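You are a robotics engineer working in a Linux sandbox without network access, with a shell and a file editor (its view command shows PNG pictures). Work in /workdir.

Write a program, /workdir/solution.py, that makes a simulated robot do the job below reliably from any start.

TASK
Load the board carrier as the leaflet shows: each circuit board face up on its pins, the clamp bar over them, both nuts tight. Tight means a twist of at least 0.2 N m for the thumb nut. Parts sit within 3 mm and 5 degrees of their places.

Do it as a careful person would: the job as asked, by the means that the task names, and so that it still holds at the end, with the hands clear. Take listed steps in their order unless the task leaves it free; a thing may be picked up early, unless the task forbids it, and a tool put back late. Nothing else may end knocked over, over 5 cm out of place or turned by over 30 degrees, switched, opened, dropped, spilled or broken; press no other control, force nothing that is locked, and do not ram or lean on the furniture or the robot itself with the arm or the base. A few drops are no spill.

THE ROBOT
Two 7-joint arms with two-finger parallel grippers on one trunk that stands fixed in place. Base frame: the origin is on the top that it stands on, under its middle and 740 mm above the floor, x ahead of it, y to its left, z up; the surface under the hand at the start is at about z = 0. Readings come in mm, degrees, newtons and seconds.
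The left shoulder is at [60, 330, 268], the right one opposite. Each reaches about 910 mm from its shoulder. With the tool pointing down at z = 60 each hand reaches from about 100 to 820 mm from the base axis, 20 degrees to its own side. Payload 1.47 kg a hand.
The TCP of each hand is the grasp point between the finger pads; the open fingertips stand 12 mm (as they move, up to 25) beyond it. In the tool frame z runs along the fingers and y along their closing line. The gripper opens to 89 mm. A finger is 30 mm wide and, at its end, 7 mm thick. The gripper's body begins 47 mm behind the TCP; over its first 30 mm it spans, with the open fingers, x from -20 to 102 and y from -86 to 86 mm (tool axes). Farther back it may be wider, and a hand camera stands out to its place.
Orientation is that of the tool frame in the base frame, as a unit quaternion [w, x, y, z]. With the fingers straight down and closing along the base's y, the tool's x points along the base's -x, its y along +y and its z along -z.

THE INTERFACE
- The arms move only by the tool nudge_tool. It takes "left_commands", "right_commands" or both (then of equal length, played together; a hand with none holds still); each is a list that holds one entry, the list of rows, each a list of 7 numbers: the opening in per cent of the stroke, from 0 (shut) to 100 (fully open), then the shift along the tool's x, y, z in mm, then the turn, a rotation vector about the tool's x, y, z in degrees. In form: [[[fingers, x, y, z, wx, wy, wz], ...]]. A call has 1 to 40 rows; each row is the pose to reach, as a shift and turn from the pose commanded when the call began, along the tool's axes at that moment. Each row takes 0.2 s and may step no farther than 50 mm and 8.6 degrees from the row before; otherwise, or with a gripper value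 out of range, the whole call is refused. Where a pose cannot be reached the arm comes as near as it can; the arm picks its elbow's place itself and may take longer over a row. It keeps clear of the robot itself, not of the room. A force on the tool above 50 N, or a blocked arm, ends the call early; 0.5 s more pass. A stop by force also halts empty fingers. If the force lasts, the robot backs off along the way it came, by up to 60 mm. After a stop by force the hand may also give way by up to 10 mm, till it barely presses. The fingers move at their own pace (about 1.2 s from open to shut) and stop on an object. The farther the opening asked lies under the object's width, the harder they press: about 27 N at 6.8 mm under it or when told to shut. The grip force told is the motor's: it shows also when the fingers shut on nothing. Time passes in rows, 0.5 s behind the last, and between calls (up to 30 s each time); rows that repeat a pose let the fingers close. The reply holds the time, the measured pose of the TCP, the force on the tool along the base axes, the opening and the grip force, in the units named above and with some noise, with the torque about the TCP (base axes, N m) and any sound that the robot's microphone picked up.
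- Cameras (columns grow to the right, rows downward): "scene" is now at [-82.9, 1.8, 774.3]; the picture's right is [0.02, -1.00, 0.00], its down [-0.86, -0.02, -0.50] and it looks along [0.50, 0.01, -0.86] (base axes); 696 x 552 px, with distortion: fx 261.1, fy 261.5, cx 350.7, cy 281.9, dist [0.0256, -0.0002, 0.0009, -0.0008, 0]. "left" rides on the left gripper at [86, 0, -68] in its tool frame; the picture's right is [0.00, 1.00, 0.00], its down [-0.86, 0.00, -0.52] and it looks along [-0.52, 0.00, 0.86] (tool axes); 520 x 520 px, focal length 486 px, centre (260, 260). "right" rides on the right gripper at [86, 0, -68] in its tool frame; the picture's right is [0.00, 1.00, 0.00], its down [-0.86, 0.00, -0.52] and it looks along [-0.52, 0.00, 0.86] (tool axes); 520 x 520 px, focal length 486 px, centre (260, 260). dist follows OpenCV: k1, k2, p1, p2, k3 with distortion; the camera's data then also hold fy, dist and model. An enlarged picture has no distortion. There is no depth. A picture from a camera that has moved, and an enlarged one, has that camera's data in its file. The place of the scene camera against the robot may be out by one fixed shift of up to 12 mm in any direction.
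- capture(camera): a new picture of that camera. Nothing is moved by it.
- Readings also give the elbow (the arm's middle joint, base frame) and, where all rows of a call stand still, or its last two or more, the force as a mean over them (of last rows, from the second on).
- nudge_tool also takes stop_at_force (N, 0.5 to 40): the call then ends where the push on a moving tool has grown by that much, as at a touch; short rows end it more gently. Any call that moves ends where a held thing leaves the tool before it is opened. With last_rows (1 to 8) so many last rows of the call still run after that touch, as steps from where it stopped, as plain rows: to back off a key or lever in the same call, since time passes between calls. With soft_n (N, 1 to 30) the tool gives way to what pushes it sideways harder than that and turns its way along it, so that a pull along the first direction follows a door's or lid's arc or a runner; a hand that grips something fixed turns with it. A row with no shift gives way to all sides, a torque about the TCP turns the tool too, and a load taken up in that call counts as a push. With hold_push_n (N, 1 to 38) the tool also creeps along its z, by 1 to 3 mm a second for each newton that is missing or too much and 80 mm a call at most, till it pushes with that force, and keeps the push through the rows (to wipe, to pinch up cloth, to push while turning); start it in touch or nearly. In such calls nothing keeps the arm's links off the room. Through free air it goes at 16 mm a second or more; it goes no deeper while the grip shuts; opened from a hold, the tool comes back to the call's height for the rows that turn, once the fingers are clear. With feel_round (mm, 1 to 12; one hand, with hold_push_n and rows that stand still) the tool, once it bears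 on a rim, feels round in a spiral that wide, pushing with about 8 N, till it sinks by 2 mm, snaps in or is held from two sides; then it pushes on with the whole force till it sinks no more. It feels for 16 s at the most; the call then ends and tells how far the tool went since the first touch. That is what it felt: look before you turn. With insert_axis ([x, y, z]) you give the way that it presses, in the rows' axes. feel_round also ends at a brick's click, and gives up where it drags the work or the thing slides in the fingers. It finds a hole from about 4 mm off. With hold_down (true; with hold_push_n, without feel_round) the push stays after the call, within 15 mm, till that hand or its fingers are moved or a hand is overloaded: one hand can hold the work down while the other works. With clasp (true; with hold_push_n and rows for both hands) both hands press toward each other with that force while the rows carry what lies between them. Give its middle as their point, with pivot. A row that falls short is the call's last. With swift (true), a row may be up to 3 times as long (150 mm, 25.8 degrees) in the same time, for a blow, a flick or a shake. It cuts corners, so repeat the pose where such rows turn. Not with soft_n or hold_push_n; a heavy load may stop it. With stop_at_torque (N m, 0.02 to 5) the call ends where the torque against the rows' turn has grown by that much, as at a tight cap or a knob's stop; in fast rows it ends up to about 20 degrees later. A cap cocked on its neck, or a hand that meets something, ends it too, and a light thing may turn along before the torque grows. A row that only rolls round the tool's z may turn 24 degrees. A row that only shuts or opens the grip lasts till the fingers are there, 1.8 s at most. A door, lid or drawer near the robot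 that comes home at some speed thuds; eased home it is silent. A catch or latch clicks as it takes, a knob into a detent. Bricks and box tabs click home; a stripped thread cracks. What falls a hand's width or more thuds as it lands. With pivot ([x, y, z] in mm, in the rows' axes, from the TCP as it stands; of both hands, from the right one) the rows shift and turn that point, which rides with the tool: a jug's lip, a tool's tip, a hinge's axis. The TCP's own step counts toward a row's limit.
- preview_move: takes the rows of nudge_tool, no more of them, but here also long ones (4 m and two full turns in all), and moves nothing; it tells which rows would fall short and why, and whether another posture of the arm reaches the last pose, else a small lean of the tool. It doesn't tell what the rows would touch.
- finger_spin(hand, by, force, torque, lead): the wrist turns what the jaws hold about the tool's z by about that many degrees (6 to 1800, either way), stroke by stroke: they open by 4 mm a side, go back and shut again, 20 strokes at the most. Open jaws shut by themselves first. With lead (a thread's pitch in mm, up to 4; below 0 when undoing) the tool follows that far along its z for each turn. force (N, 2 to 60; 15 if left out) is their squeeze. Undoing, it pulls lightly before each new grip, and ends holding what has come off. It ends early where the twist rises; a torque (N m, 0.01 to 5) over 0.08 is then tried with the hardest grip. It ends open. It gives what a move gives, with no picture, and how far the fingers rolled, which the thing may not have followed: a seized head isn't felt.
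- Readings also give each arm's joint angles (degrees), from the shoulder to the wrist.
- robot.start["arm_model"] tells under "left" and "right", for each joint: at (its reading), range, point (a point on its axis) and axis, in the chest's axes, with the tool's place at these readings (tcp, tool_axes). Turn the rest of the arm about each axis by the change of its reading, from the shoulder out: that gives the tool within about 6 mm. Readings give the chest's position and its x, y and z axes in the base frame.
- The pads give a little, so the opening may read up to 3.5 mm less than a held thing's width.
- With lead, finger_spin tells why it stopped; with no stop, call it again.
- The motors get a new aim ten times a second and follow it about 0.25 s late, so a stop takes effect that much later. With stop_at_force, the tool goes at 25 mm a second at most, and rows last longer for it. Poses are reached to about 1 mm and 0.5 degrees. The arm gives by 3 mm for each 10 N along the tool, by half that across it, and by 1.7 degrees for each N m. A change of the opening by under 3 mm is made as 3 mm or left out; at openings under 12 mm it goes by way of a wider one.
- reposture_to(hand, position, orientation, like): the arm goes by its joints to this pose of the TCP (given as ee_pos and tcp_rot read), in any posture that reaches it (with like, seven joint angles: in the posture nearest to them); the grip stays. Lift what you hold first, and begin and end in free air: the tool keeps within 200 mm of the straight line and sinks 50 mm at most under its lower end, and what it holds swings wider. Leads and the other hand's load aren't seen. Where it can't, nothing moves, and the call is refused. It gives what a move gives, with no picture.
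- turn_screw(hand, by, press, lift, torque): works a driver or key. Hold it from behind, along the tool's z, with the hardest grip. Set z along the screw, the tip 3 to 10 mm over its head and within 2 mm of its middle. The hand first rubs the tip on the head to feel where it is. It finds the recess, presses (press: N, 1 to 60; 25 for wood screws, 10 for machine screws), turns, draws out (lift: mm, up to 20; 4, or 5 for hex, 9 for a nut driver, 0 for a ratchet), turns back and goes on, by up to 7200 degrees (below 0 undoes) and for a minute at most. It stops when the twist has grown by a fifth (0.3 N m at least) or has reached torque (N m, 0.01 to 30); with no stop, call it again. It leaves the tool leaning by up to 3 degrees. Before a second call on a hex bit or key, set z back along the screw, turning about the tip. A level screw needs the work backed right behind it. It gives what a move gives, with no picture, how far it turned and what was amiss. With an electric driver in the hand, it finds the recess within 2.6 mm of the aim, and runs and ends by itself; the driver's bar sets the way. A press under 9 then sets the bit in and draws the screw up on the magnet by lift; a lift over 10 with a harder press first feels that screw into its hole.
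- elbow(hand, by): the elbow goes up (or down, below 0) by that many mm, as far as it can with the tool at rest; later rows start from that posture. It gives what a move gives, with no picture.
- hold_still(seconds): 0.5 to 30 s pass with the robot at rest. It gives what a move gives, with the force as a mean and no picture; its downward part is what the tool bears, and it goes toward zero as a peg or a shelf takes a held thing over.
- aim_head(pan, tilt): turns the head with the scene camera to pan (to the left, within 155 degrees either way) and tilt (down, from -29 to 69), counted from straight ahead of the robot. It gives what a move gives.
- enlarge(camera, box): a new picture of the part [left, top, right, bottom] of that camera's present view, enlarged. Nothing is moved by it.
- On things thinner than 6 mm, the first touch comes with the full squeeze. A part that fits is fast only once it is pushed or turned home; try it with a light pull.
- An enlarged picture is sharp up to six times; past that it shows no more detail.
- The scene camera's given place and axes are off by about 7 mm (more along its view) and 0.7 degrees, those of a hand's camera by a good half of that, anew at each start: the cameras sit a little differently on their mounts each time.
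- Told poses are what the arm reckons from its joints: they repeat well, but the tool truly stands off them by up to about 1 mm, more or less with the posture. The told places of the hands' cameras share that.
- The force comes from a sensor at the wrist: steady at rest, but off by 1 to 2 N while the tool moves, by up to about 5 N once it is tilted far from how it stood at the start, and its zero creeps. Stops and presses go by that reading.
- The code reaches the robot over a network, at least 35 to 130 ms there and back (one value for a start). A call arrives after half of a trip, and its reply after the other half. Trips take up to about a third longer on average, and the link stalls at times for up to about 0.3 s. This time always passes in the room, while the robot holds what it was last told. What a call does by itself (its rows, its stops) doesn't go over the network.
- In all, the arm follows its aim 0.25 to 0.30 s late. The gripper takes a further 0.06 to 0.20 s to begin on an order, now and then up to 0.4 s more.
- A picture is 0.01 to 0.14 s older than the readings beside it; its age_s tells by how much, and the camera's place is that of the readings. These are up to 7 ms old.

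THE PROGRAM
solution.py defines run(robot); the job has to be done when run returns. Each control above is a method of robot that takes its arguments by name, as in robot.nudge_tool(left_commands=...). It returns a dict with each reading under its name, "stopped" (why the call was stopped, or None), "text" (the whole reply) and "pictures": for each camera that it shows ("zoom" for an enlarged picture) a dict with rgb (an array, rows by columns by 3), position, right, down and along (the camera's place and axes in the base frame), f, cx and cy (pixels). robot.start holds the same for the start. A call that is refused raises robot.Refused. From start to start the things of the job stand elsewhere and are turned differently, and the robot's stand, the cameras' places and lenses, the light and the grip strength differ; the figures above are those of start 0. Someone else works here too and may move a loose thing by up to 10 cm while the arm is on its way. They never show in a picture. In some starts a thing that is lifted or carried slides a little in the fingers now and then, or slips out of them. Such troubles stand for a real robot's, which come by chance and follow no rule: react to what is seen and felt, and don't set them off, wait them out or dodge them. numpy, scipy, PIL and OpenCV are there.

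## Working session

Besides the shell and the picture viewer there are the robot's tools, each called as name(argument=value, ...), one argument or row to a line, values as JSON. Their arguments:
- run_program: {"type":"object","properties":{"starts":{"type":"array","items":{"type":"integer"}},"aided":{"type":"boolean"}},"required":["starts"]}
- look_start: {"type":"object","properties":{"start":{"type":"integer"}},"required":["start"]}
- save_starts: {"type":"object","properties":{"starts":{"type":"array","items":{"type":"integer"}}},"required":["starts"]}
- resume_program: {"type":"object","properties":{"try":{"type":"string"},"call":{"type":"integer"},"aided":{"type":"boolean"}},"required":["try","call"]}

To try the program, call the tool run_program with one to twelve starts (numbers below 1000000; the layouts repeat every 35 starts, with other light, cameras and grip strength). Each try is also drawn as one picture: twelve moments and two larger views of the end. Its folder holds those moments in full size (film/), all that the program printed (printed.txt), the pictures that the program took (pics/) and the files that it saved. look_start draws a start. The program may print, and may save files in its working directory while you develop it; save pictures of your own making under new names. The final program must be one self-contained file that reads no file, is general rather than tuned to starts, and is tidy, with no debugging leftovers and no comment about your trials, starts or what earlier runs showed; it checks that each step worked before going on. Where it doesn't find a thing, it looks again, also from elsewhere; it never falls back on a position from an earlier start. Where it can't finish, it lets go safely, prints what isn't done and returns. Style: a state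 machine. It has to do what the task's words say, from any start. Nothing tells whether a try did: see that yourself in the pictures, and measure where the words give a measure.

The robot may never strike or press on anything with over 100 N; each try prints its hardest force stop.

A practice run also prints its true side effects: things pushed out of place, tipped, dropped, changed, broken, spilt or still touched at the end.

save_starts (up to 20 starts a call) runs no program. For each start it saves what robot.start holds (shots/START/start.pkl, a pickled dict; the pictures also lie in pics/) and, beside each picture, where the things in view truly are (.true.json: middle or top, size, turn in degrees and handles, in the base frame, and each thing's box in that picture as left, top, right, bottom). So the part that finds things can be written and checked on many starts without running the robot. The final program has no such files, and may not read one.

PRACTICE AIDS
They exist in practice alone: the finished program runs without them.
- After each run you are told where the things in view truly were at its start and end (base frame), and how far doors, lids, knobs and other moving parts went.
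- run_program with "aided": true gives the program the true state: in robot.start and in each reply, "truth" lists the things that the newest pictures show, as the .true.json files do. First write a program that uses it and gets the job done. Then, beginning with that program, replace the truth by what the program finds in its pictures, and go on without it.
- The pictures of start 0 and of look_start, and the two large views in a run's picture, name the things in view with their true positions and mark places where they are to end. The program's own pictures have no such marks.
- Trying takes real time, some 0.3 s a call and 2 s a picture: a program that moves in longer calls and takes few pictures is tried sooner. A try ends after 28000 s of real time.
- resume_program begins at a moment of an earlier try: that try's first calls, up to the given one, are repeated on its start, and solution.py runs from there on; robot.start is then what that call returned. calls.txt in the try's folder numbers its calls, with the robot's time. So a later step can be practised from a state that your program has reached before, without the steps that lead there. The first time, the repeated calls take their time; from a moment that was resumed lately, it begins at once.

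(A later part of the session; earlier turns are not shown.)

```bash
cd /workdir; cat dev/p3.py
```

```text
# ---------------------------------------------------------------- the arms and the room

PARKED = np.array([70.0, 0.0, -60.0, 75.0, 0.0, 105.0, 0.0])
STROKE = 89.0
LEAST_ROOM = 6.0
ROLL_LIMIT = 155.0


class Setback(Exception):
    """A step didn't work."""


def tip_reach(opening):
    """How far the fingertips stand beyond the TCP."""
    return float(np.interp(opening, [0, 27, 34, 41, 50, 58, 67, 89],
                           [24.2, 25.0, 24.6, 24.1, 22.7, 21.3, 19.4, 12.3]))


def spins(axis, angles):
    return Rotation.from_rotvec(np.outer(angles, axis), degrees=True).as_matrix()


def times(matrices, vectors):
    return np.einsum('...ij,...j->...i', matrices, vectors)


class Chain:
    """The kinematics of an arm, for many postures at once."""

    def __init__(self, model, chest):
        self.range = np.array(model['range'], float)
        self.points = np.array(model['point'], float) + chest
        self.axes = np.array([axis / np.linalg.norm(axis) for axis in np.array(model['axis'], float)])
        self.tool = np.eye(4)
        self.tool[:3, :3], self.tool[:3, 3] = np.transpose(model['tool_axes']), model['tcp'] + chest
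        self.tool, self.points, self.axes = (a[0] for a in self.forward(-np.array([model['at']])))
        self.signs = np.sign(self.axes[np.arange(7), [2, 1, 2, 1, 2, 1, 2]])

    def forward(self, postures):
        """The tool's poses, and a point on each joint's axis and that axis."""
        frames, points, axes = np.tile(np.eye(4), (len(postures), 1, 1)), [], []
        for axis, point, angles in zip(self.axes, self.points, postures.T):
            points.append(frames[:, :3, :3] @ point + frames[:, :3, 3])
            axes.append(frames[:, :3, :3] @ axis)
            link = np.tile(np.eye(4), (len(postures), 1, 1))
            link[:, :3, :3] = spins(axis, angles)
            link[:, :3, 3] = point - link[:, :3, :3] @ point
            frames = frames @ link
        return frames @ self.tool, np.stack(points, 1), np.stack(axes, 1)

    def postures(self, pose):
        """The postures that reach a pose, by stepping through the last joint's range."""
        y_axis, z_axis = np.eye(3)[1:]
        shoulder, elbow, wrist, flange = self.points[[0, 3, 4, 6]]
        upper, fore = shoulder - elbow, wrist - elbow
        last = np.arange(-156.0, 157.0, 2.0)
        hand = pose @ inverse(self.tool)
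        link = hand[:3, :3] @ spins(self.axes[6], -last)
        span = times(link.transpose(0, 2, 1), shoulder - carry(hand, flange)) - (wrist - flange)
        cosine = (upper @ upper + fore @ fore - np.sum(span ** 2, 1)) / (
            2 * np.linalg.norm(upper) * np.linalg.norm(fore))
        bend = np.degrees(np.arctan2(upper[0], upper[2]) - np.arctan2(fore[0], fore[2])
                          - np.arccos(np.clip(cosine, -1, 1))) % 360
        folded = spins(y_axis, -bend) @ upper - fore
        sine = -span[:, 1] / (folded[:, 0] + 1e-9)
        roll = np.degrees(np.arcsin(np.clip(sine, -1, 1)))
        rolled = times(spins(z_axis, -roll), folded)
        pitch = wrap(np.degrees(np.arctan2(rolled[:, 0], rolled[:, 2]) - np.arctan2(span[:, 0], span[:, 2])))
        arm = link @ (spins(y_axis, bend) @ spins(z_axis, roll) @ spins(y_axis, pitch)).transpose(0, 2, 1)
        found = np.vstack([np.c_[
            np.degrees(np.arctan2(side * arm[:, 1, 2], side * arm[:, 0, 2])),
            side * np.degrees(np.arccos(np.clip(arm[:, 2, 2], -1, 1))),
            np.degrees(np.arctan2(side * arm[:, 2, 1], -side * arm[:, 2, 0])),
            bend, roll, pitch, last * self.signs[6]] * self.signs for side in (1, -1)])
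        inside = np.all((found > self.range[:, 0] + 8) & (found < self.range[:, 1] - 8), axis=1)
        return found[inside & np.tile((np.abs(cosine) < 0.97) & (np.abs(sine) < 0.9), 2)]


def gaps(balls, others):
    """For each set of balls (x, y, z, radius), its least distance from the others."""
    offsets = balls[..., :, None, :3] - others[..., None, :, :3]
    distances = np.sqrt(np.einsum('...i,...i->...', offsets, offsets))
    return (distances - balls[..., :, None, 3] - others[..., None, :, 3]).min(axis=(-1, -2))


class Room:
    """What the arms must keep off: the cabinet, the back wall, the leaflet and the head's post."""
    POST = np.array([(0, 0, 20, 54), (0, 0, 60, 45), (-40, 0, 100, 30), (-80, 0, 105, 35), (-110, 0, 774, 100)]
                    + [(x, y, 97, 12) for x in (10, 28, 45, 62) for y in (-15, 15)]
                    + [(22 - z / 4, 0, z, 26) for z in range(125, 700, 40)], float)

    def __init__(self):
        self.cabinet, self.leaflet, self.carrier, self.pan = 480.0, None, None, 3.0

    def post(self, pan):
        """Balls round the post, which turns with the head."""
        return np.c_[carry(pose_at(yaw=pan), self.POST[:, :3]), self.POST[:, 3]]

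    def clearance(self, balls):
        places, radii = balls[..., :3], balls[..., 3]
        distance = np.minimum(self.cabinet - places[..., 1], BENCH_FAR - places[..., 0])
        if self.leaflet is not None:
            face = carry(inverse(self.leaflet), places)
            behind = carry(inverse(level(self.leaflet, 0)), places)[..., 1] - LEAFLET_DEEP
            off = np.maximum.reduce([face[..., 2], behind, places[..., 2] - LEAFLET_TALL])
            beside = np.abs(face[..., 0]) - LEAFLET_WIDE / 2
            distance = np.minimum(distance, np.hypot(np.maximum(off, 0), np.maximum(beside, 0)))
        return np.minimum((distance - radii).min(axis=-1), gaps(balls, self.post(self.pan)))

    def headroom(self, balls):
        """How high each set of balls stays over the carrier and the lower things round it."""
        tops = STUD_TOP
        if self.carrier is not None:
            beside = np.abs(carry(inverse(self.carrier), balls[..., :3])[..., :2]) - np.divide(CARRIER_SIZE, 2)
            tops = np.where(beside.max(axis=-1) < balls[..., 3], STUD_TOP, NUT_TALL)
        return (balls[..., 2] - balls[..., 3] - tops).min(axis=-1)


@dataclass
class Plan:
    cost: float
    posture: np.ndarray


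class Rig:
    """The robot, with its newest readings."""

    def __init__(self, robot):
        self.robot, self.readings, self.room = robot, robot.start, Room()
        self.arms = {side: Arm(self, side) for side in ('left', 'right')}

    def call(self, control, **arguments):
        try:
            reply = getattr(self.robot, control)(**arguments)
        except self.robot.Refused as refusal:
            raise Setback(f'{control} was refused: {refusal}') from refusal
        if 'left_ee_pos' in reply:
            self.readings = reply
        return reply

    def picture(self, camera, box=None):
        if box is None:
            return self.call('capture', camera=camera)['pictures'][camera]
        return self.call('enlarge', camera=camera, box=[int(b) for b in box])['pictures']['zoom']


class Arm:
    """One arm with its gripper and its camera."""

    def __init__(self, rig, side):
        self.rig, self.side, self.out = rig, side, 1 if side == 'left' else -1
        self.chain = Chain(rig.readings['arm_model'][side], np.array(rig.readings['chest position']))
        self.fingers, self.aim = 100.0, self.pose   # as last commanded
        self.base = pose_at(*self.chain.points[0, :2])
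        self.mount = np.eye(4)          # the camera's mounting error
        self.load = np.zeros((0, 4))    # balls round what is held, in the tool's frame

    def reading(self, name):
        return np.array(self.rig.readings[f'{self.side}_{name}'], float)

    @property
    def other(self):
        return self.rig.arms['right' if self.side == 'left' else 'left']

    @property
    def posture(self):
        return self.reading('joint angles')

    @property
    def opening(self):
        return float(self.reading('opening'))

    @property
    def pose(self):
        pose = np.eye(4)
        pose[:3, :3] = Rotation.from_quat(np.roll(self.reading('tcp_rot'), -1)).as_matrix()
        pose[:3, 3] = self.reading('ee_pos')
        return pose

    def body(self, postures, opening, load):
        """The tool's poses, and balls round the arm's trunk end, its middle, the hand and the fingers."""
        tools, points, axes = self.chain.forward(np.atleast_2d(postures))
        shoulder, top, elbow, wrist = (points[:, i] for i in (1, 2, 3, 4))
        plate, housing, cuff = (self.out * d * axes[:, i] for i, d in ((1, -75), (3, 78), (5, 68)))
        upper, fore = top - shoulder, axes[:, 4] * -self.out

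        def on_arm(*pairs):
            return np.stack([np.c_[place, np.full(len(place), radius)] for place, radius in pairs], 1)

        def on_tool(*groups):
            balls = np.vstack(groups)
            places = balls[:, :3] @ tools[:, :3, :3].transpose(0, 2, 1) + tools[:, None, :3, 3]
            return np.concatenate([places, np.broadcast_to(balls[:, 3:], (*places.shape[:2], 1))], -1)

        trunk = on_arm(*[(shoulder - (0, 0, down), 74) for down in (0, 60, 120, 180, 240)],
                       *[(shoulder + plate + t * upper, 58) for t in (0, 0.22, 0.44)],
                       *[(shoulder + t * upper, 50) for t in (0.55, 0.78)])
        middle = on_arm((top, 50), (elbow, 52), (elbow + housing, 62),
                        ((elbow + housing + wrist - 240 * fore) / 2, 55),
                        *[(wrist - back * fore, 46) for back in (0, 130, 190, 250)],
                        (wrist + cuff, 46), (wrist + 0.8 * cuff - 70 * fore, 40))
        finger, knuckle = opening / 2 + 6, 40 + 0.3 * opening
        hand = on_tool([(0, s * knuckle, -62, 20) for s in (-1, 1)], [(3, s * 25, -75, 32) for s in (-1, 1)],
                       [(0, s * 16, -120, 38) for s in (-1, 1)], [(90, 0, -72, 26), (55, 0, -105, 16)],
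                       [(0, 0, -168, 42), (0, -55, -162, 14), (0, 0, -210, 45), (0, 0, -250, 45)])
        fingers = on_tool([(x, s * finger, z, 12) for s in (-1, 1) for x in (-7, 7) for z in (12, -8)],
                          [(0, s * (finger + 3), -28, 19) for s in (-1, 1)], load)
        return tools, trunk, middle, hand, fingers

    def balls(self, posture):
        return np.vstack([group[0] for group in self.body(posture, self.opening, self.load)[1:]])

    def clearance(self, postures, opening, load, other_posture):
        """The least room that each posture leaves, and the tool's poses."""
        tools, trunk, middle, hand, fingers = self.body(postures, opening, load)
        high, end = np.concatenate([middle, hand], 1), np.concatenate([hand, fingers], 1)
        moving = np.concatenate([trunk[:, 5:], middle, end], 1)
        return np.minimum.reduce([
            self.rig.room.clearance(moving), gaps(end, trunk), gaps(moving, self.other.balls(other_posture)),
            2 * self.rig.room.headroom(high)]), tools

    def options(self, pose, opening, load):
        """The postures that reach a pose while the other arm is parked, and what each costs."""
        postures = self.chain.postures(pose)
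        if not len(postures):
            return postures, np.zeros(0)
        room, _ = self.clearance(postures, opening, load, PARKED)
        beyond = np.maximum(np.abs(postures[:, [0, 2, 3, 6]]) - (120, 100, 164, 125), 0) / (20, 20, 5, 20)
        cost = (postures[:, 4] / 30) ** 2 + (np.maximum(50 - room, 0) / 14) ** 2 + (beyond ** 2).sum(axis=1)
        return postures, np.where(room > LEAST_ROOM, cost, np.inf)

    def plan(self, poses, opening, load=np.zeros((0, 4)), near=None):
        """The best posture for the first pose from which the others are in easy reach, or None."""
        first, cost = self.options(poses[0], opening, load)
        weights = np.array([0.2, 1, 0.2, 1, 2, 1, 0.0])
        for pose in poses[1:]:
            postures, more = self.options(pose, opening, load)
            if not len(first) or not len(postures):
                return None
            changes = np.abs(first[:, None] - postures) @ weights
            cost = cost + more[changes.argmin(axis=1)] + (np.maximum(changes.min(axis=1) - 40, 0) / 10) ** 2
        if not np.isfinite(cost).any():
            return None
        change = np.abs(first - (self.posture if near is None else near))
        best = np.argmin(cost / len(poses) + change[:, :3].sum(axis=1) / 150)
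        return Plan(float(cost[best] / len(poses)), first[best])

    def way_cost(self, postures):
        """What a way through these postures costs; infinite if it isn't clear."""
        path = np.vstack([np.linspace(a, b, int(np.abs(b - a).max() / 4) + 3)
                          for a, b in zip(postures, postures[1:])])
        room, tools = self.clearance(path, self.opening, self.load, self.other.posture)
        heights = tools[:, 2, 3]
        if room.min() < min(LEAST_ROOM, room[0] - 1) or heights.min() < min(heights[0], heights[-1]) - 5:
            return np.inf
        rise = heights.max() - max(heights[0], heights[-1]) if len(self.load) else 0
        return len(postures) + (max(min(35, room[0], room[-1]) - room.min(), 0) / 8) ** 2 + rise / 20

    def stop_off(self, posture, pull, height):
        """A posture like this one, with the tool at a height and drawn toward the open middle."""
        pose = self.chain.forward(posture[None])[0][0]
        pose[:2, 3] += pull * ((350, 60 * self.out) - pose[:2, 3])
        pose[2, 3] = height
        postures, cost = self.options(pose, self.opening, self.load)
        if not np.isfinite(cost).any():
            return posture
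        return postures[np.argmin(cost + np.abs(postures - posture).sum(axis=1) / 25)]

    def route(self, goal):
        """The postures by which to get to the goal."""
        start = self.posture
        if self.way_cost([start, goal]) < 3:
            return [goal]
        ends = self.chain.forward(np.array([start, goal]))[0][:, 2, 3]
        ways = [[goal]]
        for shares in ([0.5], [0.3, 0.7], [0.05, 0.5, 0.95]):
            ways += [[self.stop_off(start + t * (goal - start), pull, np.interp(t, (0, 1), ends) + lift)
                      for t in shares] + [goal] for pull in (0, 0.3, 0.7) for lift in (5, 60, 180)]
            costs = [self.way_cost([start] + way) for way in ways]
            if min(costs) < len(shares) + 5:
                break
        if not np.isfinite(min(costs)):
            raise Setback(f'the {self.side} arm has no clear way')
        return ways[int(np.argmin(costs))]

    def reposture(self, posture):
        """Go by the joints to a posture. If that is refused, come down on it from above, or go in two legs."""
        pose = self.chain.forward(posture[None])[0][0]
        orientation = np.roll(Rotation.from_matrix(pose[:3, :3]).as_quat(), 1).tolist()
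        for lift in (0, 15, 35, 70):
            try:
                reply = self.rig.call('reposture_to', hand=self.side, orientation=orientation,
                                      position=raised(pose, lift)[:3, 3].tolist(), like=posture.tolist())
            except Setback as refusal:
                dbg('print', 'refused', self.posture, posture, lift, refusal)
                continue
            dbg('go', self, posture, pose, reply)
            self.aim = self.pose if reply['stopped'] else raised(pose, lift)
            if reply['stopped']:
                raise Setback(f'the {self.side} arm was stopped: {reply["stopped"]}')
            if lift:
                self.glide(pose)
            return
        if np.abs(posture - self.posture).max() < 30:
            raise Setback(f'the {self.side} arm finds no way')
        self.reposture((self.posture + posture) / 2)
        self.reposture(posture)

    def go(self, goal):
        for posture in self.route(goal):
            self.reposture(posture)

    def park(self):
        parked = self.chain.forward(PARKED[None])[0][0]
        if np.abs(self.pose - parked).max() > 20 or np.abs(self.posture - PARKED)[3:].max() > 10:
            self.go(PARKED)

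    def travel(self, plan):
        """Make way with the other arm and go to a planned posture."""
        self.other.park()
        self.go(plan.posture)
        reply = self.rig.call('hold_still', seconds=0.5)
        dbg('move', self, self.aim, reply)

    def nudge(self, steps, **options):
        rows = [[self.fingers, *map(float, step)] for step in steps]
        return self.rig.call('nudge_tool', **{f'{self.side}_commands': [rows]}, **options)

    def move(self, target, pace=20.0, **options):
        """Go straight to a pose nearby, `pace` mm a row. Gives why it stopped short, or None."""
        start = self.aim
        step = as_step(inverse(start) @ target)
        count = int(np.clip(np.ceil(max(np.linalg.norm(step[:3]) / pace, np.linalg.norm(step[3:]) / 6)), 1, 38))
        reply = self.nudge(np.outer([*np.arange(1, count + 1) / count, 1], step), **options)
        dbg('move', self, target, reply)
        self.aim = target
        if reply['stopped']:
            share = step[:3] @ (inverse(start) @ self.pose)[:3, 3] / max(step[:3] @ step[:3], 1e-6)
            self.aim = start @ stepped(np.eye(4), np.clip(share, 0, 1) * step)
        if np.linalg.norm(self.aim[:3, 3] - self.pose[:3, 3]) > 3:
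            self.aim = self.pose
        return reply['stopped']

    def glide(self, target, pace=20.0):
        """Go straight to a pose nearby through free air."""
        stopped = self.move(target, pace)
        if stopped or np.linalg.norm(self.pose[:3, 3] - target[:3, 3]) > 6:
            raise Setback(f'the {self.side} hand fell short: {stopped}')

    def rise(self, height):
        """Go straight up to a height."""
        if self.aim[2, 3] < height - 1:
            self.glide(raised(self.aim, height - self.aim[2, 3]))

    def free_roll(self, sense, opening, posture):
        """How far the hand can roll about its z from a posture: clockwise for 1, back for -1."""
        angles = np.arange(0.0, 2 * ROLL_LIMIT, 5)
        postures = posture - np.outer(angles, np.eye(7)[6]) * self.out * sense
        room, _ = self.clearance(postures, opening, self.load[:0], PARKED)
        free = (room > min(LEAST_ROOM, room[0] - 0.2)) & (-self.out * sense * postures[:, 6] <= ROLL_LIMIT)
        return float(angles[np.argmin(np.r_[free[1:], False])])

    def roll(self, angle, pitch=0.0, **options):
        """Roll about the tool's z, following a thread. Gives the angle gone, and why it stopped short."""
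        count, wrist = int(np.ceil(abs(angle) / 24)), self.posture[6]
        shares = [*np.arange(1, count + 1) / count, 1, 1]
        reply = self.nudge(np.outer(shares, [0, 0, pitch * angle / 360, 0, 0, angle]), **options)
        if reply['stopped']:
            roughly = self.out * (wrist - self.posture[6])
            angle = roughly + wrap(yaw_of(inverse(self.aim) @ self.pose) - roughly)
        self.aim = self.aim @ pose_at(z=pitch * angle / 360, yaw=angle)
        dbg('roll', self, angle, reply)
        return angle, reply['stopped']

    def set_opening(self, opening):
        self.fingers = float(np.clip(opening / STROKE * 100, 0, 100))
        reply = self.nudge(np.zeros((3, 6)))
        dbg('grip', self, opening, reply)

    def look(self):
        """A view of the hand's camera, without the fingers."""
        view = View(self.rig.picture(self.side), self.mount)
        inner, tip = self.opening / 2 - 0.5, tip_reach(self.opening) + 2
        for side in (-1, 1):
            view.hide(carry(self.pose, [(x, side * (inner + y), z) for x in (-17, 17) for y, z in (
                (0, tip), (10, tip), (17, tip - 14), (22, -20), (0, -20))]))
        dbg('view', self.side, view)
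        return view
```

```bash
cd /workdir; sed -n 1,400p dev/p4.py
```

```text
# ---------------------------------------------------------------- the job

@dataclass
class Handling:
    """How a part that lies in a certain way is found and taken."""
    tops: tuple             # heights at which its top may be found, the usual one first
    lying: tuple            # the spread of a fit when it lies free
    good: float             # the score from which it is believed to be seen
    fair: float             # and from which it is believed to be still there
    yaws: dict              # of the hand against the part, and what each costs
    depth: float            # of the fingertips under its top
    floor: float            # the deepest that the corner of a leaning fingertip may go
    least: float            # the least bite that holds it
    leans: tuple = (0, 15, -15, 28, -28)    # of the hand, the best first; above 0 its camera rises
    shifts: tuple = (0,)    # of the fingertips from its middle, along the tool's x
    aside: float = 0.0      # how far along the tool's x the camera looks at it from
    entry: float = 0.0      # how far over its seat it meets the pins or studs
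    gripped: tuple = ANYHOW     # the spread of a fit when it is held in the usual grip
    flip: float = 0.0       # by how much it has to be tipped over, if it lies the wrong way
    handicap: float = 0.0   # by how much it must outscore the other ways of lying


BAR_TOP = PAD_TOP + BOARD_THICK + BAR_THICK
BOARD = Handling((REST_TOP + BOARD_THICK, BOARD_THICK, PIN_TOP), ANYHOW, 0.7, 0.55,
                 {90: 0, -90: 0, 0: 3, 180: 3}, 7.5, 10, 1, shifts=(0, 8, -8, 16, -16),
                 entry=PIN_TOP - PAD_TOP, gripped=(0.7, 20, 8, 12, 4, 1.5))
NUT = Handling((NUT_TALL, NUT_TALL + BAR_TOP), (20, 20, 8, 0.1, 0.1, 20), 0.62, 0.52,
               dict.fromkeys(range(0, 360, 30), 0), 11.5, 15, 3, entry=STUD_TOP - BAR_TOP)
FALLEN_NUT = replace(NUT, good=0.72, fair=0.55, leans=(-28, -15, 0, 15), flip=90)
HANDLING = {
    **dict.fromkeys(BOARD_SIZES, BOARD),
    **{f'{kind} overturned': replace(BOARD, good=0.88, fair=0.7, leans=(-28, -22), flip=110, handicap=0.35)
       for kind in BOARD_SIZES},
    'bar': Handling((BAR_THICK, BAR_TOP), (20, 20, 8, 0.1, 3, 20), 0.78, 0.7, {0: 0, 180: 0}, 9, 9, 2, aside=110,
                    entry=STUD_TOP - BAR_TOP + BAR_THICK, gripped=(0.01, 20, 8, 0.1, 12, 20)),
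    'nut': NUT,
    'nut overturned': replace(FALLEN_NUT, depth=16.5, floor=18, least=10),
    'nut on its side': replace(FALLEN_NUT, tops=(2 * HEAD_RADIUS, 42, 60), lying=(20, 20, 8, 0.1, 0.1, 40),
                               yaws={0: 0}, depth=24, floor=26, least=15, shifts=(3,))}
LOOK_HEIGHT = 60.0
SAFE_HEIGHT = 110.0
PLAY = 9.0                  # by how much the fingers open wider than the part, and are told to shut narrower
MOST_LEAN = 80.0
# Points in a finger, from its opening of PLAY to its grip: across it, outward, and from its tip.
FINGER = np.array([(x, y, z) for x in range(-15, 16, 3) for y in (1, 6, 11.5, 18.5) for z in range(0, -31, -5)
                   if y < 12 or z <= -10])
SEATED = 2.8                # how far over its seat a part may stop
FEELS = [(0, 0, 0), (0, 0.7, 0), (0, -0.7, 0), (0.7, 0, 0), (-0.7, 0, 0), (0, 0, 0.3), (0, 0, -0.3),
         (1.6, 0, 0), (-1.6, 0, 0), (0, 1.6, 0), (0, -1.6, 0)]     # shifts and turns to try where it catches
PITCH = 1.0
SNUG, FIRM, TIGHT = 0.1, 0.23, 0.45     # N m
PATIENCE = 12               # setbacks in a row
MOST_TRIES = 30             # of going for one part
MOST_TIME = 1300.0


@dataclass
class Grip:
    way: tuple          # the hand's yaw, lean and shift
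    pose: np.ndarray    # of the tool, in the part's frame
    width: float
    endwise: bool       # a board is held by its ends
    grounded: bool      # the fingertips meet something before their full depth
    cost: float


@dataclass(eq=False)
class Part:
    name: str
    kind: str
    seat: np.ndarray            # in the carrier's frame
    side: int = 0               # where it waits: 1 on the left, -1 on the right
    home: np.ndarray = None     # where it was first seen
    place: np.ndarray = None    # where it was last known to be
    form: str = None            # its kind, and how it lies there unless that is the right way up
    seen: bool = False
    done: bool = False
    tight: bool = False

    @property
    def shape(self):
        return SHAPES[self.form or self.kind]

    @property
    def handling(self):
        return HANDLING[self.form or self.kind]

    def note(self, place, form):
        self.place, self.form, self.seen = place, form, True
        self.home = place if self.home is None else self.home

    def grip(self, way, ground):
        """The grip with the hand at this yaw, lean and shift, as deep as the ground lets the fingers go."""
        (yaw, lean, shift), handling = way, self.handling
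        width, length = self.shape.size[:2][::1 if yaw % 180 == 90 else -1]
        facing = pose_at(yaw=yaw) @ FINGERS_DOWN
        depth = min(handling.depth, handling.floor - 15 * abs(np.sin(np.radians(lean))))
        tips = pose_at(shift, 0, depth) @ turned([0, lean, 0])
        fingers = np.vstack([(FINGER + (0, width / 2, 0)) * (1, side, 1) for side in (-1, 1)])
        lift = max(ground.depth(carry(self.place @ facing @ tips, fingers)) / self.place[2, 2], 0)
        tips = raised(tips, -lift)

        # A fingertip's corner catches a low edge; its rounded end rides up over it.
        along, _, under = carry(tips, np.linspace((-15, 0, 0), (15, 0, 0), 31)).T
        beside = np.abs(along) < (length / 2 - 2 if self.shape.period else 4)
        bite = under[beside].max(initial=0) - (0 if lean and beside[under.argmax()] else 2)
        cost = np.inf
        if bite >= handling.least:
            cost = (handling.yaws[yaw] + abs(lean - handling.leans[0]) / 4 + abs(shift) / 40
                    + 12 / (1 + bite - handling.least) ** 2 + (along[beside & (under > 0)].mean() / 10) ** 2)
        return Grip(way, facing @ tips @ pose_at(z=-tip_reach(width)), width, handling.yaws[yaw] > 0, lift > 0, cost)

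    def load(self, in_hand):
        """Balls round the part, in the tool's frame."""
        wide, long, _ = self.shape.size
        places = np.unique([(t * max(wide - long, 0) / 2, 0, -5) for t in np.linspace(-1, 1, 9)], axis=0)
        return np.c_[carry(in_hand, places), np.full(len(places), np.hypot(min(wide, long), long) / 2)]

    def alike(self, pose):
        """This pose, and the others in which the part looks the same."""
        return [pose @ pose_at(yaw=yaw) for yaw in np.arange(0, 360, self.shape.period or 30)]

    def off(self, pose, other):
        """By how many mm and degrees two poses of the part differ."""
        step = min((as_step(inverse(other) @ each) for each in self.alike(pose)), key=lambda s: abs(s[5]))
        return np.linalg.norm(step[:3]), np.linalg.norm(step[3:] if self.shape.period else step[3:5])


def visit(pose, aside):
    """The tool's poses for work at a pose: where it looks from, the pose itself, and its way out."""
    return [pose @ pose_at(aside, 0, -LOOK_HEIGHT), pose, pose @ pose_at(z=-LOOK_HEIGHT)]


class State(Enum):
    SURVEY = auto()
    CALIBRATE = auto()
    LOCATE = auto()
    CHOOSE = auto()
    REVIEW = auto()
    HUNT = auto()
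    APPROACH = auto()
    GRASP = auto()
    CARRY = auto()
    INSERT = auto()
    STAGE = auto()
    TURN_OVER = auto()
    WIND = auto()
    VERIFY = auto()
    RECOVER = auto()
    PUT_BACK = auto()
    FINISH = auto()


class Job:
    """The state machine. Each state is the method of its name, and gives the next state."""

    def __init__(self, robot):
        self.rig = Rig(robot)
        self.arms = list(self.rig.arms.values())
        self.parts = [Part(f'{kind} board on pad {index + 1}', kind, pad_seat(index), side)
                      for index, (kind, _, _, side) in enumerate(PADS)]
        self.parts += [Part('clamp bar', 'bar', BAR_SEAT), Part('first nut', 'nut', nut_seat(-1)),
                       Part('second nut', 'nut', nut_seat(1))]
        self.boards, self.bar, self.nuts = self.parts[:-3], self.parts[-3], self.parts[-2:]
        self.part = self.arm = self.grip = self.in_hand = self.carrier = self.scene_error = None
        self.scene, self.reviewed = [], False
        self.misses = []        # kinds and places where a close look found no such part
        self.tried = []         # the ways in which the part has been gone for, and where
        self.setbacks = 0
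        self.free_twist = 0.0   # what the torque sensor reads with open fingers

    def run(self, state=State.SURVEY):
        while state is not State.FINISH and self.rig.readings['clock'] < MOST_TIME:
            dbg('state', state, self)
            try:
                state = getattr(self, state.name.lower())()
            except Setback as setback:
                print(f'{state.name.lower()}: {setback}')
                self.setbacks += 1
                state = State.RECOVER if self.setbacks <= PATIENCE else State.FINISH
        dbg('state', State.FINISH, self)
        self.finish()

    def seat(self, part):
        return self.carrier @ part.seat

    def carrier_shape(self):
        return carrier_shape([i for i, board in enumerate(self.boards) if board.done])

    def ground(self):
        """What the fingers may meet besides the part: the carrier, the rests and the other parts."""
        boxes = [(self.carrier, CARRIER_SIZE)] + [(level(self.seat(nut), STUD_TOP), (6, 6)) for nut in self.nuts]
        for board in self.boards:
            size, pad = np.array(BOARD_SIZES[board.kind]), level(self.seat(board), PAD_TOP)
            boxes += [(pad, size - PAD_INSET)]
            boxes += [(pad @ pose_at(*hole, PIN_TOP - PAD_TOP), (6, 6)) for hole in board_holes(*size)]
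            if board.home is not None:
                boxes += [(level(board.home, REST_PLATE), REST_CELL),
                          (level(board.home, REST_TOP), size - REST_INSET)]
        return Ground(boxes + [(part.place, part.shape.size[:2]) for part in self.parts
                               if part is not self.part and part.home is not None])

    # ------------------------------------------------------------ finding

    def photograph(self):
        """The scene camera's whole view, and the bench in three enlarged pieces."""
        whole = View(self.rig.picture('scene'))
        views = [whole]
        for y in (-330, 40, 410):
            pixels = whole.project(np.array([(x, y + dy, 0) for x in (60, 700) for dy in (-210, 210)]))
            box = np.r_[np.maximum(pixels.min(0), 0), np.minimum(pixels.max(0), whole.clear.shape[::-1])]
            views.append(View(self.rig.picture('scene', box)))
        for view in views:
            view.camera = view.told @ (np.eye(4) if self.scene_error is None else self.scene_error)
            dbg('view', 'scene', view)
        return views

    def survey(self):
        """Clear the view and find the carrier."""
        calibrated, room, left = self.scene_error is not None, self.rig.room, self.rig.arms['left']
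        if not calibrated:
            room.cabinet = max(room.cabinet, (left.balls(left.posture) @ (0, 1, 0, 1)).max() + 15)
        for arm in self.arms:
            arm.park()
        if not calibrated:
            self.rig.call('aim_head', pan=room.pan, tilt=60 + 4 * (self.setbacks % 3))
        self.scene = self.photograph()
        shape, views = self.carrier_shape(), self.scene[1:]
        found = [fit(shape, self.carrier, views, RESTING, 6.0)] if calibrated else []
        if not found or found[0].score < 0.8:
            found += search(shape, views, (120, 560, -280, 380), PLATE_TOP, RESTING if calibrated else SCENE)
        best = max(found, key=lambda sighting: sighting.score, default=None)
        dbg('fit', 'carrier', shape, best, self.scene[2])
        if best is None or best.score < 0.65:
            raise Setback("the carrier isn't seen")
        self.carrier = level(best.pose, PLATE_TOP) if calibrated else best.pose
        if calibrated:
            return State.LOCATE
        return State.SURVEY if self.turn_post_away() else State.CALIBRATE

    def turn_post_away(self):
        """Choose another pan if the post's bracket would be in the way of turning a nut."""
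        room = self.rig.room
        studs = np.array([(*self.seat(nut)[:2, 3], 97, 0) for nut in self.nuts])
        pan = next((pan for pan in (room.pan, 20, -20, 35, -35) if gaps(studs, room.post(pan)) > 54), room.pan)
        changed, room.pan = pan != room.pan, pan
        return changed

    def map_room(self):
        room, edge = self.rig.room, find_bench_edge(self.scene[0])
        leaflet = find_leaflet(self.scene[0], (420, 640, -300, 320))
        room.cabinet = 480.0 if edge is None else edge
        room.leaflet = room.leaflet if leaflet is None else leaflet
        dbg('print', 'room', room.cabinet, room.leaflet is not None and as_step(level(room.leaflet, 0)))

    def calibrate(self):
        """Learn how the three cameras sit, from their views of the empty carrier."""
        self.map_room()
        seen, self.carrier = self.carrier, level(self.carrier, PLATE_TOP)
        for arm in self.arms[::-1]:
            self.arm = arm
            self.calibrate_hand()
        self.scene_error = inverse(self.scene[0].told) @ self.carrier @ inverse(seen) @ self.scene[0].camera
        dbg('print', 'scene error', as_step(self.scene_error))
        for view in self.scene:
            view.camera = view.told @ self.scene_error
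        self.map_room()
        self.rig.room.carrier = self.carrier
        for part in self.parts:
            part.place = pose_at(y=400 * part.side) @ self.seat(part)
        self.setbacks = 0
        return State.LOCATE

    def calibrate_hand(self):
        arm, plans = self.arm, []
        for yaw in range(0, 360, 20):
            pose = pose_at(*self.carrier[:2, 3], 165 + 10 * self.setbacks, yaw) @ FINGERS_DOWN @ pose_at(x=70)
            plans += filter(None, [arm.plan([pose], STROKE)])
        plans = sorted((plan for plan in plans if plan.cost < 4), key=lambda plan: plan.posture[6])
        if len(plans) < 5:
            raise Setback(f"the {arm.side} hand can't get round the carrier")
        views, arm.mount = [], np.eye(4)
        for index in np.linspace(0, len(plans) - 1, 4).round().astype(int):
            arm.travel(plans[index])
            views.append(arm.look())
        shape = self.carrier_shape()
        found = search(shape, views[:1], around(self.carrier, 50), PLATE_TOP, RESTING, 1,
                       yaw_of(self.carrier) + np.arange(-4, 5))
        sighting, mount = calibrate(shape, level(found[0].pose if found else self.carrier, PLATE_TOP), views,
                                    np.array([30, 30, 0.05, 0.01, 0.01, 20]),
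                                    np.array([4, 4, 4, 0.4, 0.4, 0.4]), np.array([0.15] * 3 + [0.03] * 3))
        dbg('fit', 'carrier', shape, sighting, views[0])
        dbg('print', 'mount', arm.side, as_step(mount))
        if sighting.score < 0.75:
            raise Setback(f"the {arm.side} camera can't be calibrated")
        arm.mount, self.carrier = mount, sighting.pose

    def bench(self):
        """The region in which the parts may lie."""
        cabinet = self.rig.room.cabinet
        return 70, 700, max(cabinet - BENCH_WIDE, -580), min(cabinet, 660)

    def leaflet_body(self):
        """The leaflet's corners, in a list that is empty if it wasn't found. Its pictures look like parts."""
        leaflet = self.rig.room.leaflet
        return [] if leaflet is None else [carry(leaflet, LEAFLET.corners() + (0, LEAFLET_LONG / 2, 0))]

    def locate(self):
        """Find the loose parts in the scene camera's views."""
        views = [view.without(self.leaflet_body()) for view in self.scene[1:]]
        loose = [part for part in self.parts if not part.done]
        kinds = sorted({part.kind for part in loose})
        found = [(sighting, kind) for kind in kinds
                 for sighting in search(SHAPES[kind], views, self.bench(), HANDLING[kind].tops[0], RESTING, 6)]
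        dbg('print', 'found', [(k[:3], *np.round(as_step(s.pose)[[0, 1, 5]]).astype(int).tolist(), round(float(s.score), 2)) for s, k in found if s.score > 0.8])
        known = [(part.kind, self.seat(part)) for part in self.parts if part.done] + self.misses
        poses = {kind: [] for kind in kinds}
        for sighting, kind in sorted(found, key=lambda pair: -pair[0].score):
            rivals = [place for other, place in known if (other == 'bar') == (kind == 'bar')]
            if sighting.score > 0.85 and sighting.seen > 0.5 and all(apart(sighting.pose, r) > 24 for r in rivals):
                poses[kind].append(sighting.pose)
                known.append((kind, sighting.pose))
        for kind in kinds:
            parts = [part for part in loose if part.kind == kind]
            distances = np.array([[apart(part.place, pose) for pose in poses[kind]] for part in parts])
            pairs = dict(zip(*linear_sum_assignment(distances)))
            for index, part in enumerate(parts):
                part.seen = False
                if index in pairs:
                    part.note(poses[kind][pairs[index]], kind)
        return State.CHOOSE

    def review(self):
        """Before the bar covers them, check that all the boards are still in their seats."""
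        self.survey()
        for board in self.boards:
            sighting = fit(board.shape, self.seat(board), self.scene[1:], LEVEL, 4.0)
            dbg('print', 'review', board.name, sighting.score, sighting.seen, board.off(sighting.pose, self.seat(board)))
            board.done = sighting.score > 0.7 and board.off(sighting.pose, self.seat(board))[0] < 2.5
        self.reviewed = all(board.done for board in self.boards)
        return State.LOCATE

    def candidates(self, view, near, radius):
        """Sightings of the part, however it lies, within a radius of a pose; each with its form."""
        part = self.part
        family = self.nuts if part in self.nuts else self.boards if part in self.boards else []
        view = view.without(self.leaflet_body() + [carry(other.place, other.shape.corners(3)) for other in family
                                                   if other is not part and (other.done or other.seen)])
        found = [(fit(part.shape, part.place, [view], part.handling.lying, reach), part.form or part.kind)
                 for reach in (2.5, 9.0)]
        if max(sighting.score * (sighting.seen > 0.7) for sighting, _ in found) - part.handling.handicap > 0.95:
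            return found
        for form in (form for form in HANDLING if form.startswith(part.kind)):
            shape, spread = SHAPES[form], HANDLING[form].lying
            if part in self.boards:
                found += [(fit(shape, pose, [view], spread), form) for pose in red_patches(shape, view)]
            if part not in self.boards or form == part.kind:    # by its outline, a board's back looks like a pad
                found += [(sighting, form) for top in HANDLING[form].tops
                          for sighting in search(shape, [view], around(near, radius), top, spread)]
        return found

    def sight(self, view, near, radius):
        """Look for the part in a hand's view and note how it lies. Gives whether it is there."""
        part, ground, believed = self.part, self.ground(), []
        for sighting, form in self.candidates(view, near, radius):
            pose, handling = sighting.pose, HANDLING[form]
            underside = carry(pose, SHAPES[form].underside())
            astray = max(-ground.depth(underside), -underside[:, 2].min(), 0)   # afloat, or sunk in the bench
            merit = sighting.score - 0.012 * max(astray - 2, 0) - 0.2 * (1 - sighting.seen) * (part is not self.bar)
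            expected = part.seen and form == part.form and max(part.off(pose, near)) < 5
            if merit > (handling.fair if expected else handling.good) and sighting.seen > 0.45:
                believed.append((merit - handling.handicap, pose, form))
            dbg('candidate', form, sighting, merit)
        dbg('sightings', view)
        if not believed:
            return False
        merit, pose, form = max(believed, key=itemgetter(0))
        if tilt_of(pose) < 3:
            top = next((top for top in HANDLING[form].tops if abs(top - pose[2, 3]) < 2), pose[2, 3])
            pose = level(fit(SHAPES[form], level(pose, top), [view], LEVEL, 1.8).pose, top)
        dbg('fit', form.replace(' ', '_'), SHAPES[form], Sighting(pose, merit, 1), view)
        part.note(pose, form)
        return True

    def hunt(self):
        """Look for the part with the hands' cameras: where it was from three sides, then all over the bench."""
        _, _, right, left = self.bench()
        spots = [pose_at(x, y) for x in (170, 370, 570) for y in np.linspace(right + 100, left - 100, 6)]
        spots = 3 * [self.part.place] + sorted(spots, key=lambda spot: apart(spot, self.part.place))
        for count, spot in enumerate(spots):
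            looks = []
            for arm, aside in product(self.arms, (0, 40, -40, 80, -80, 130, -130, 180)):
                heading = 120 * count + 50 * self.setbacks + aside
                plan = arm.plan([pose_at(*spot[:2, 3], 210, heading) @ FINGERS_DOWN @ pose_at(x=80)], STROKE)
                looks += [(plan.cost + apart(spot, arm.base) / 150 + abs(aside) / 20, plan, arm)] if plan else []
            if not looks:
                continue
            _, plan, self.arm = min(looks, key=itemgetter(0))
```

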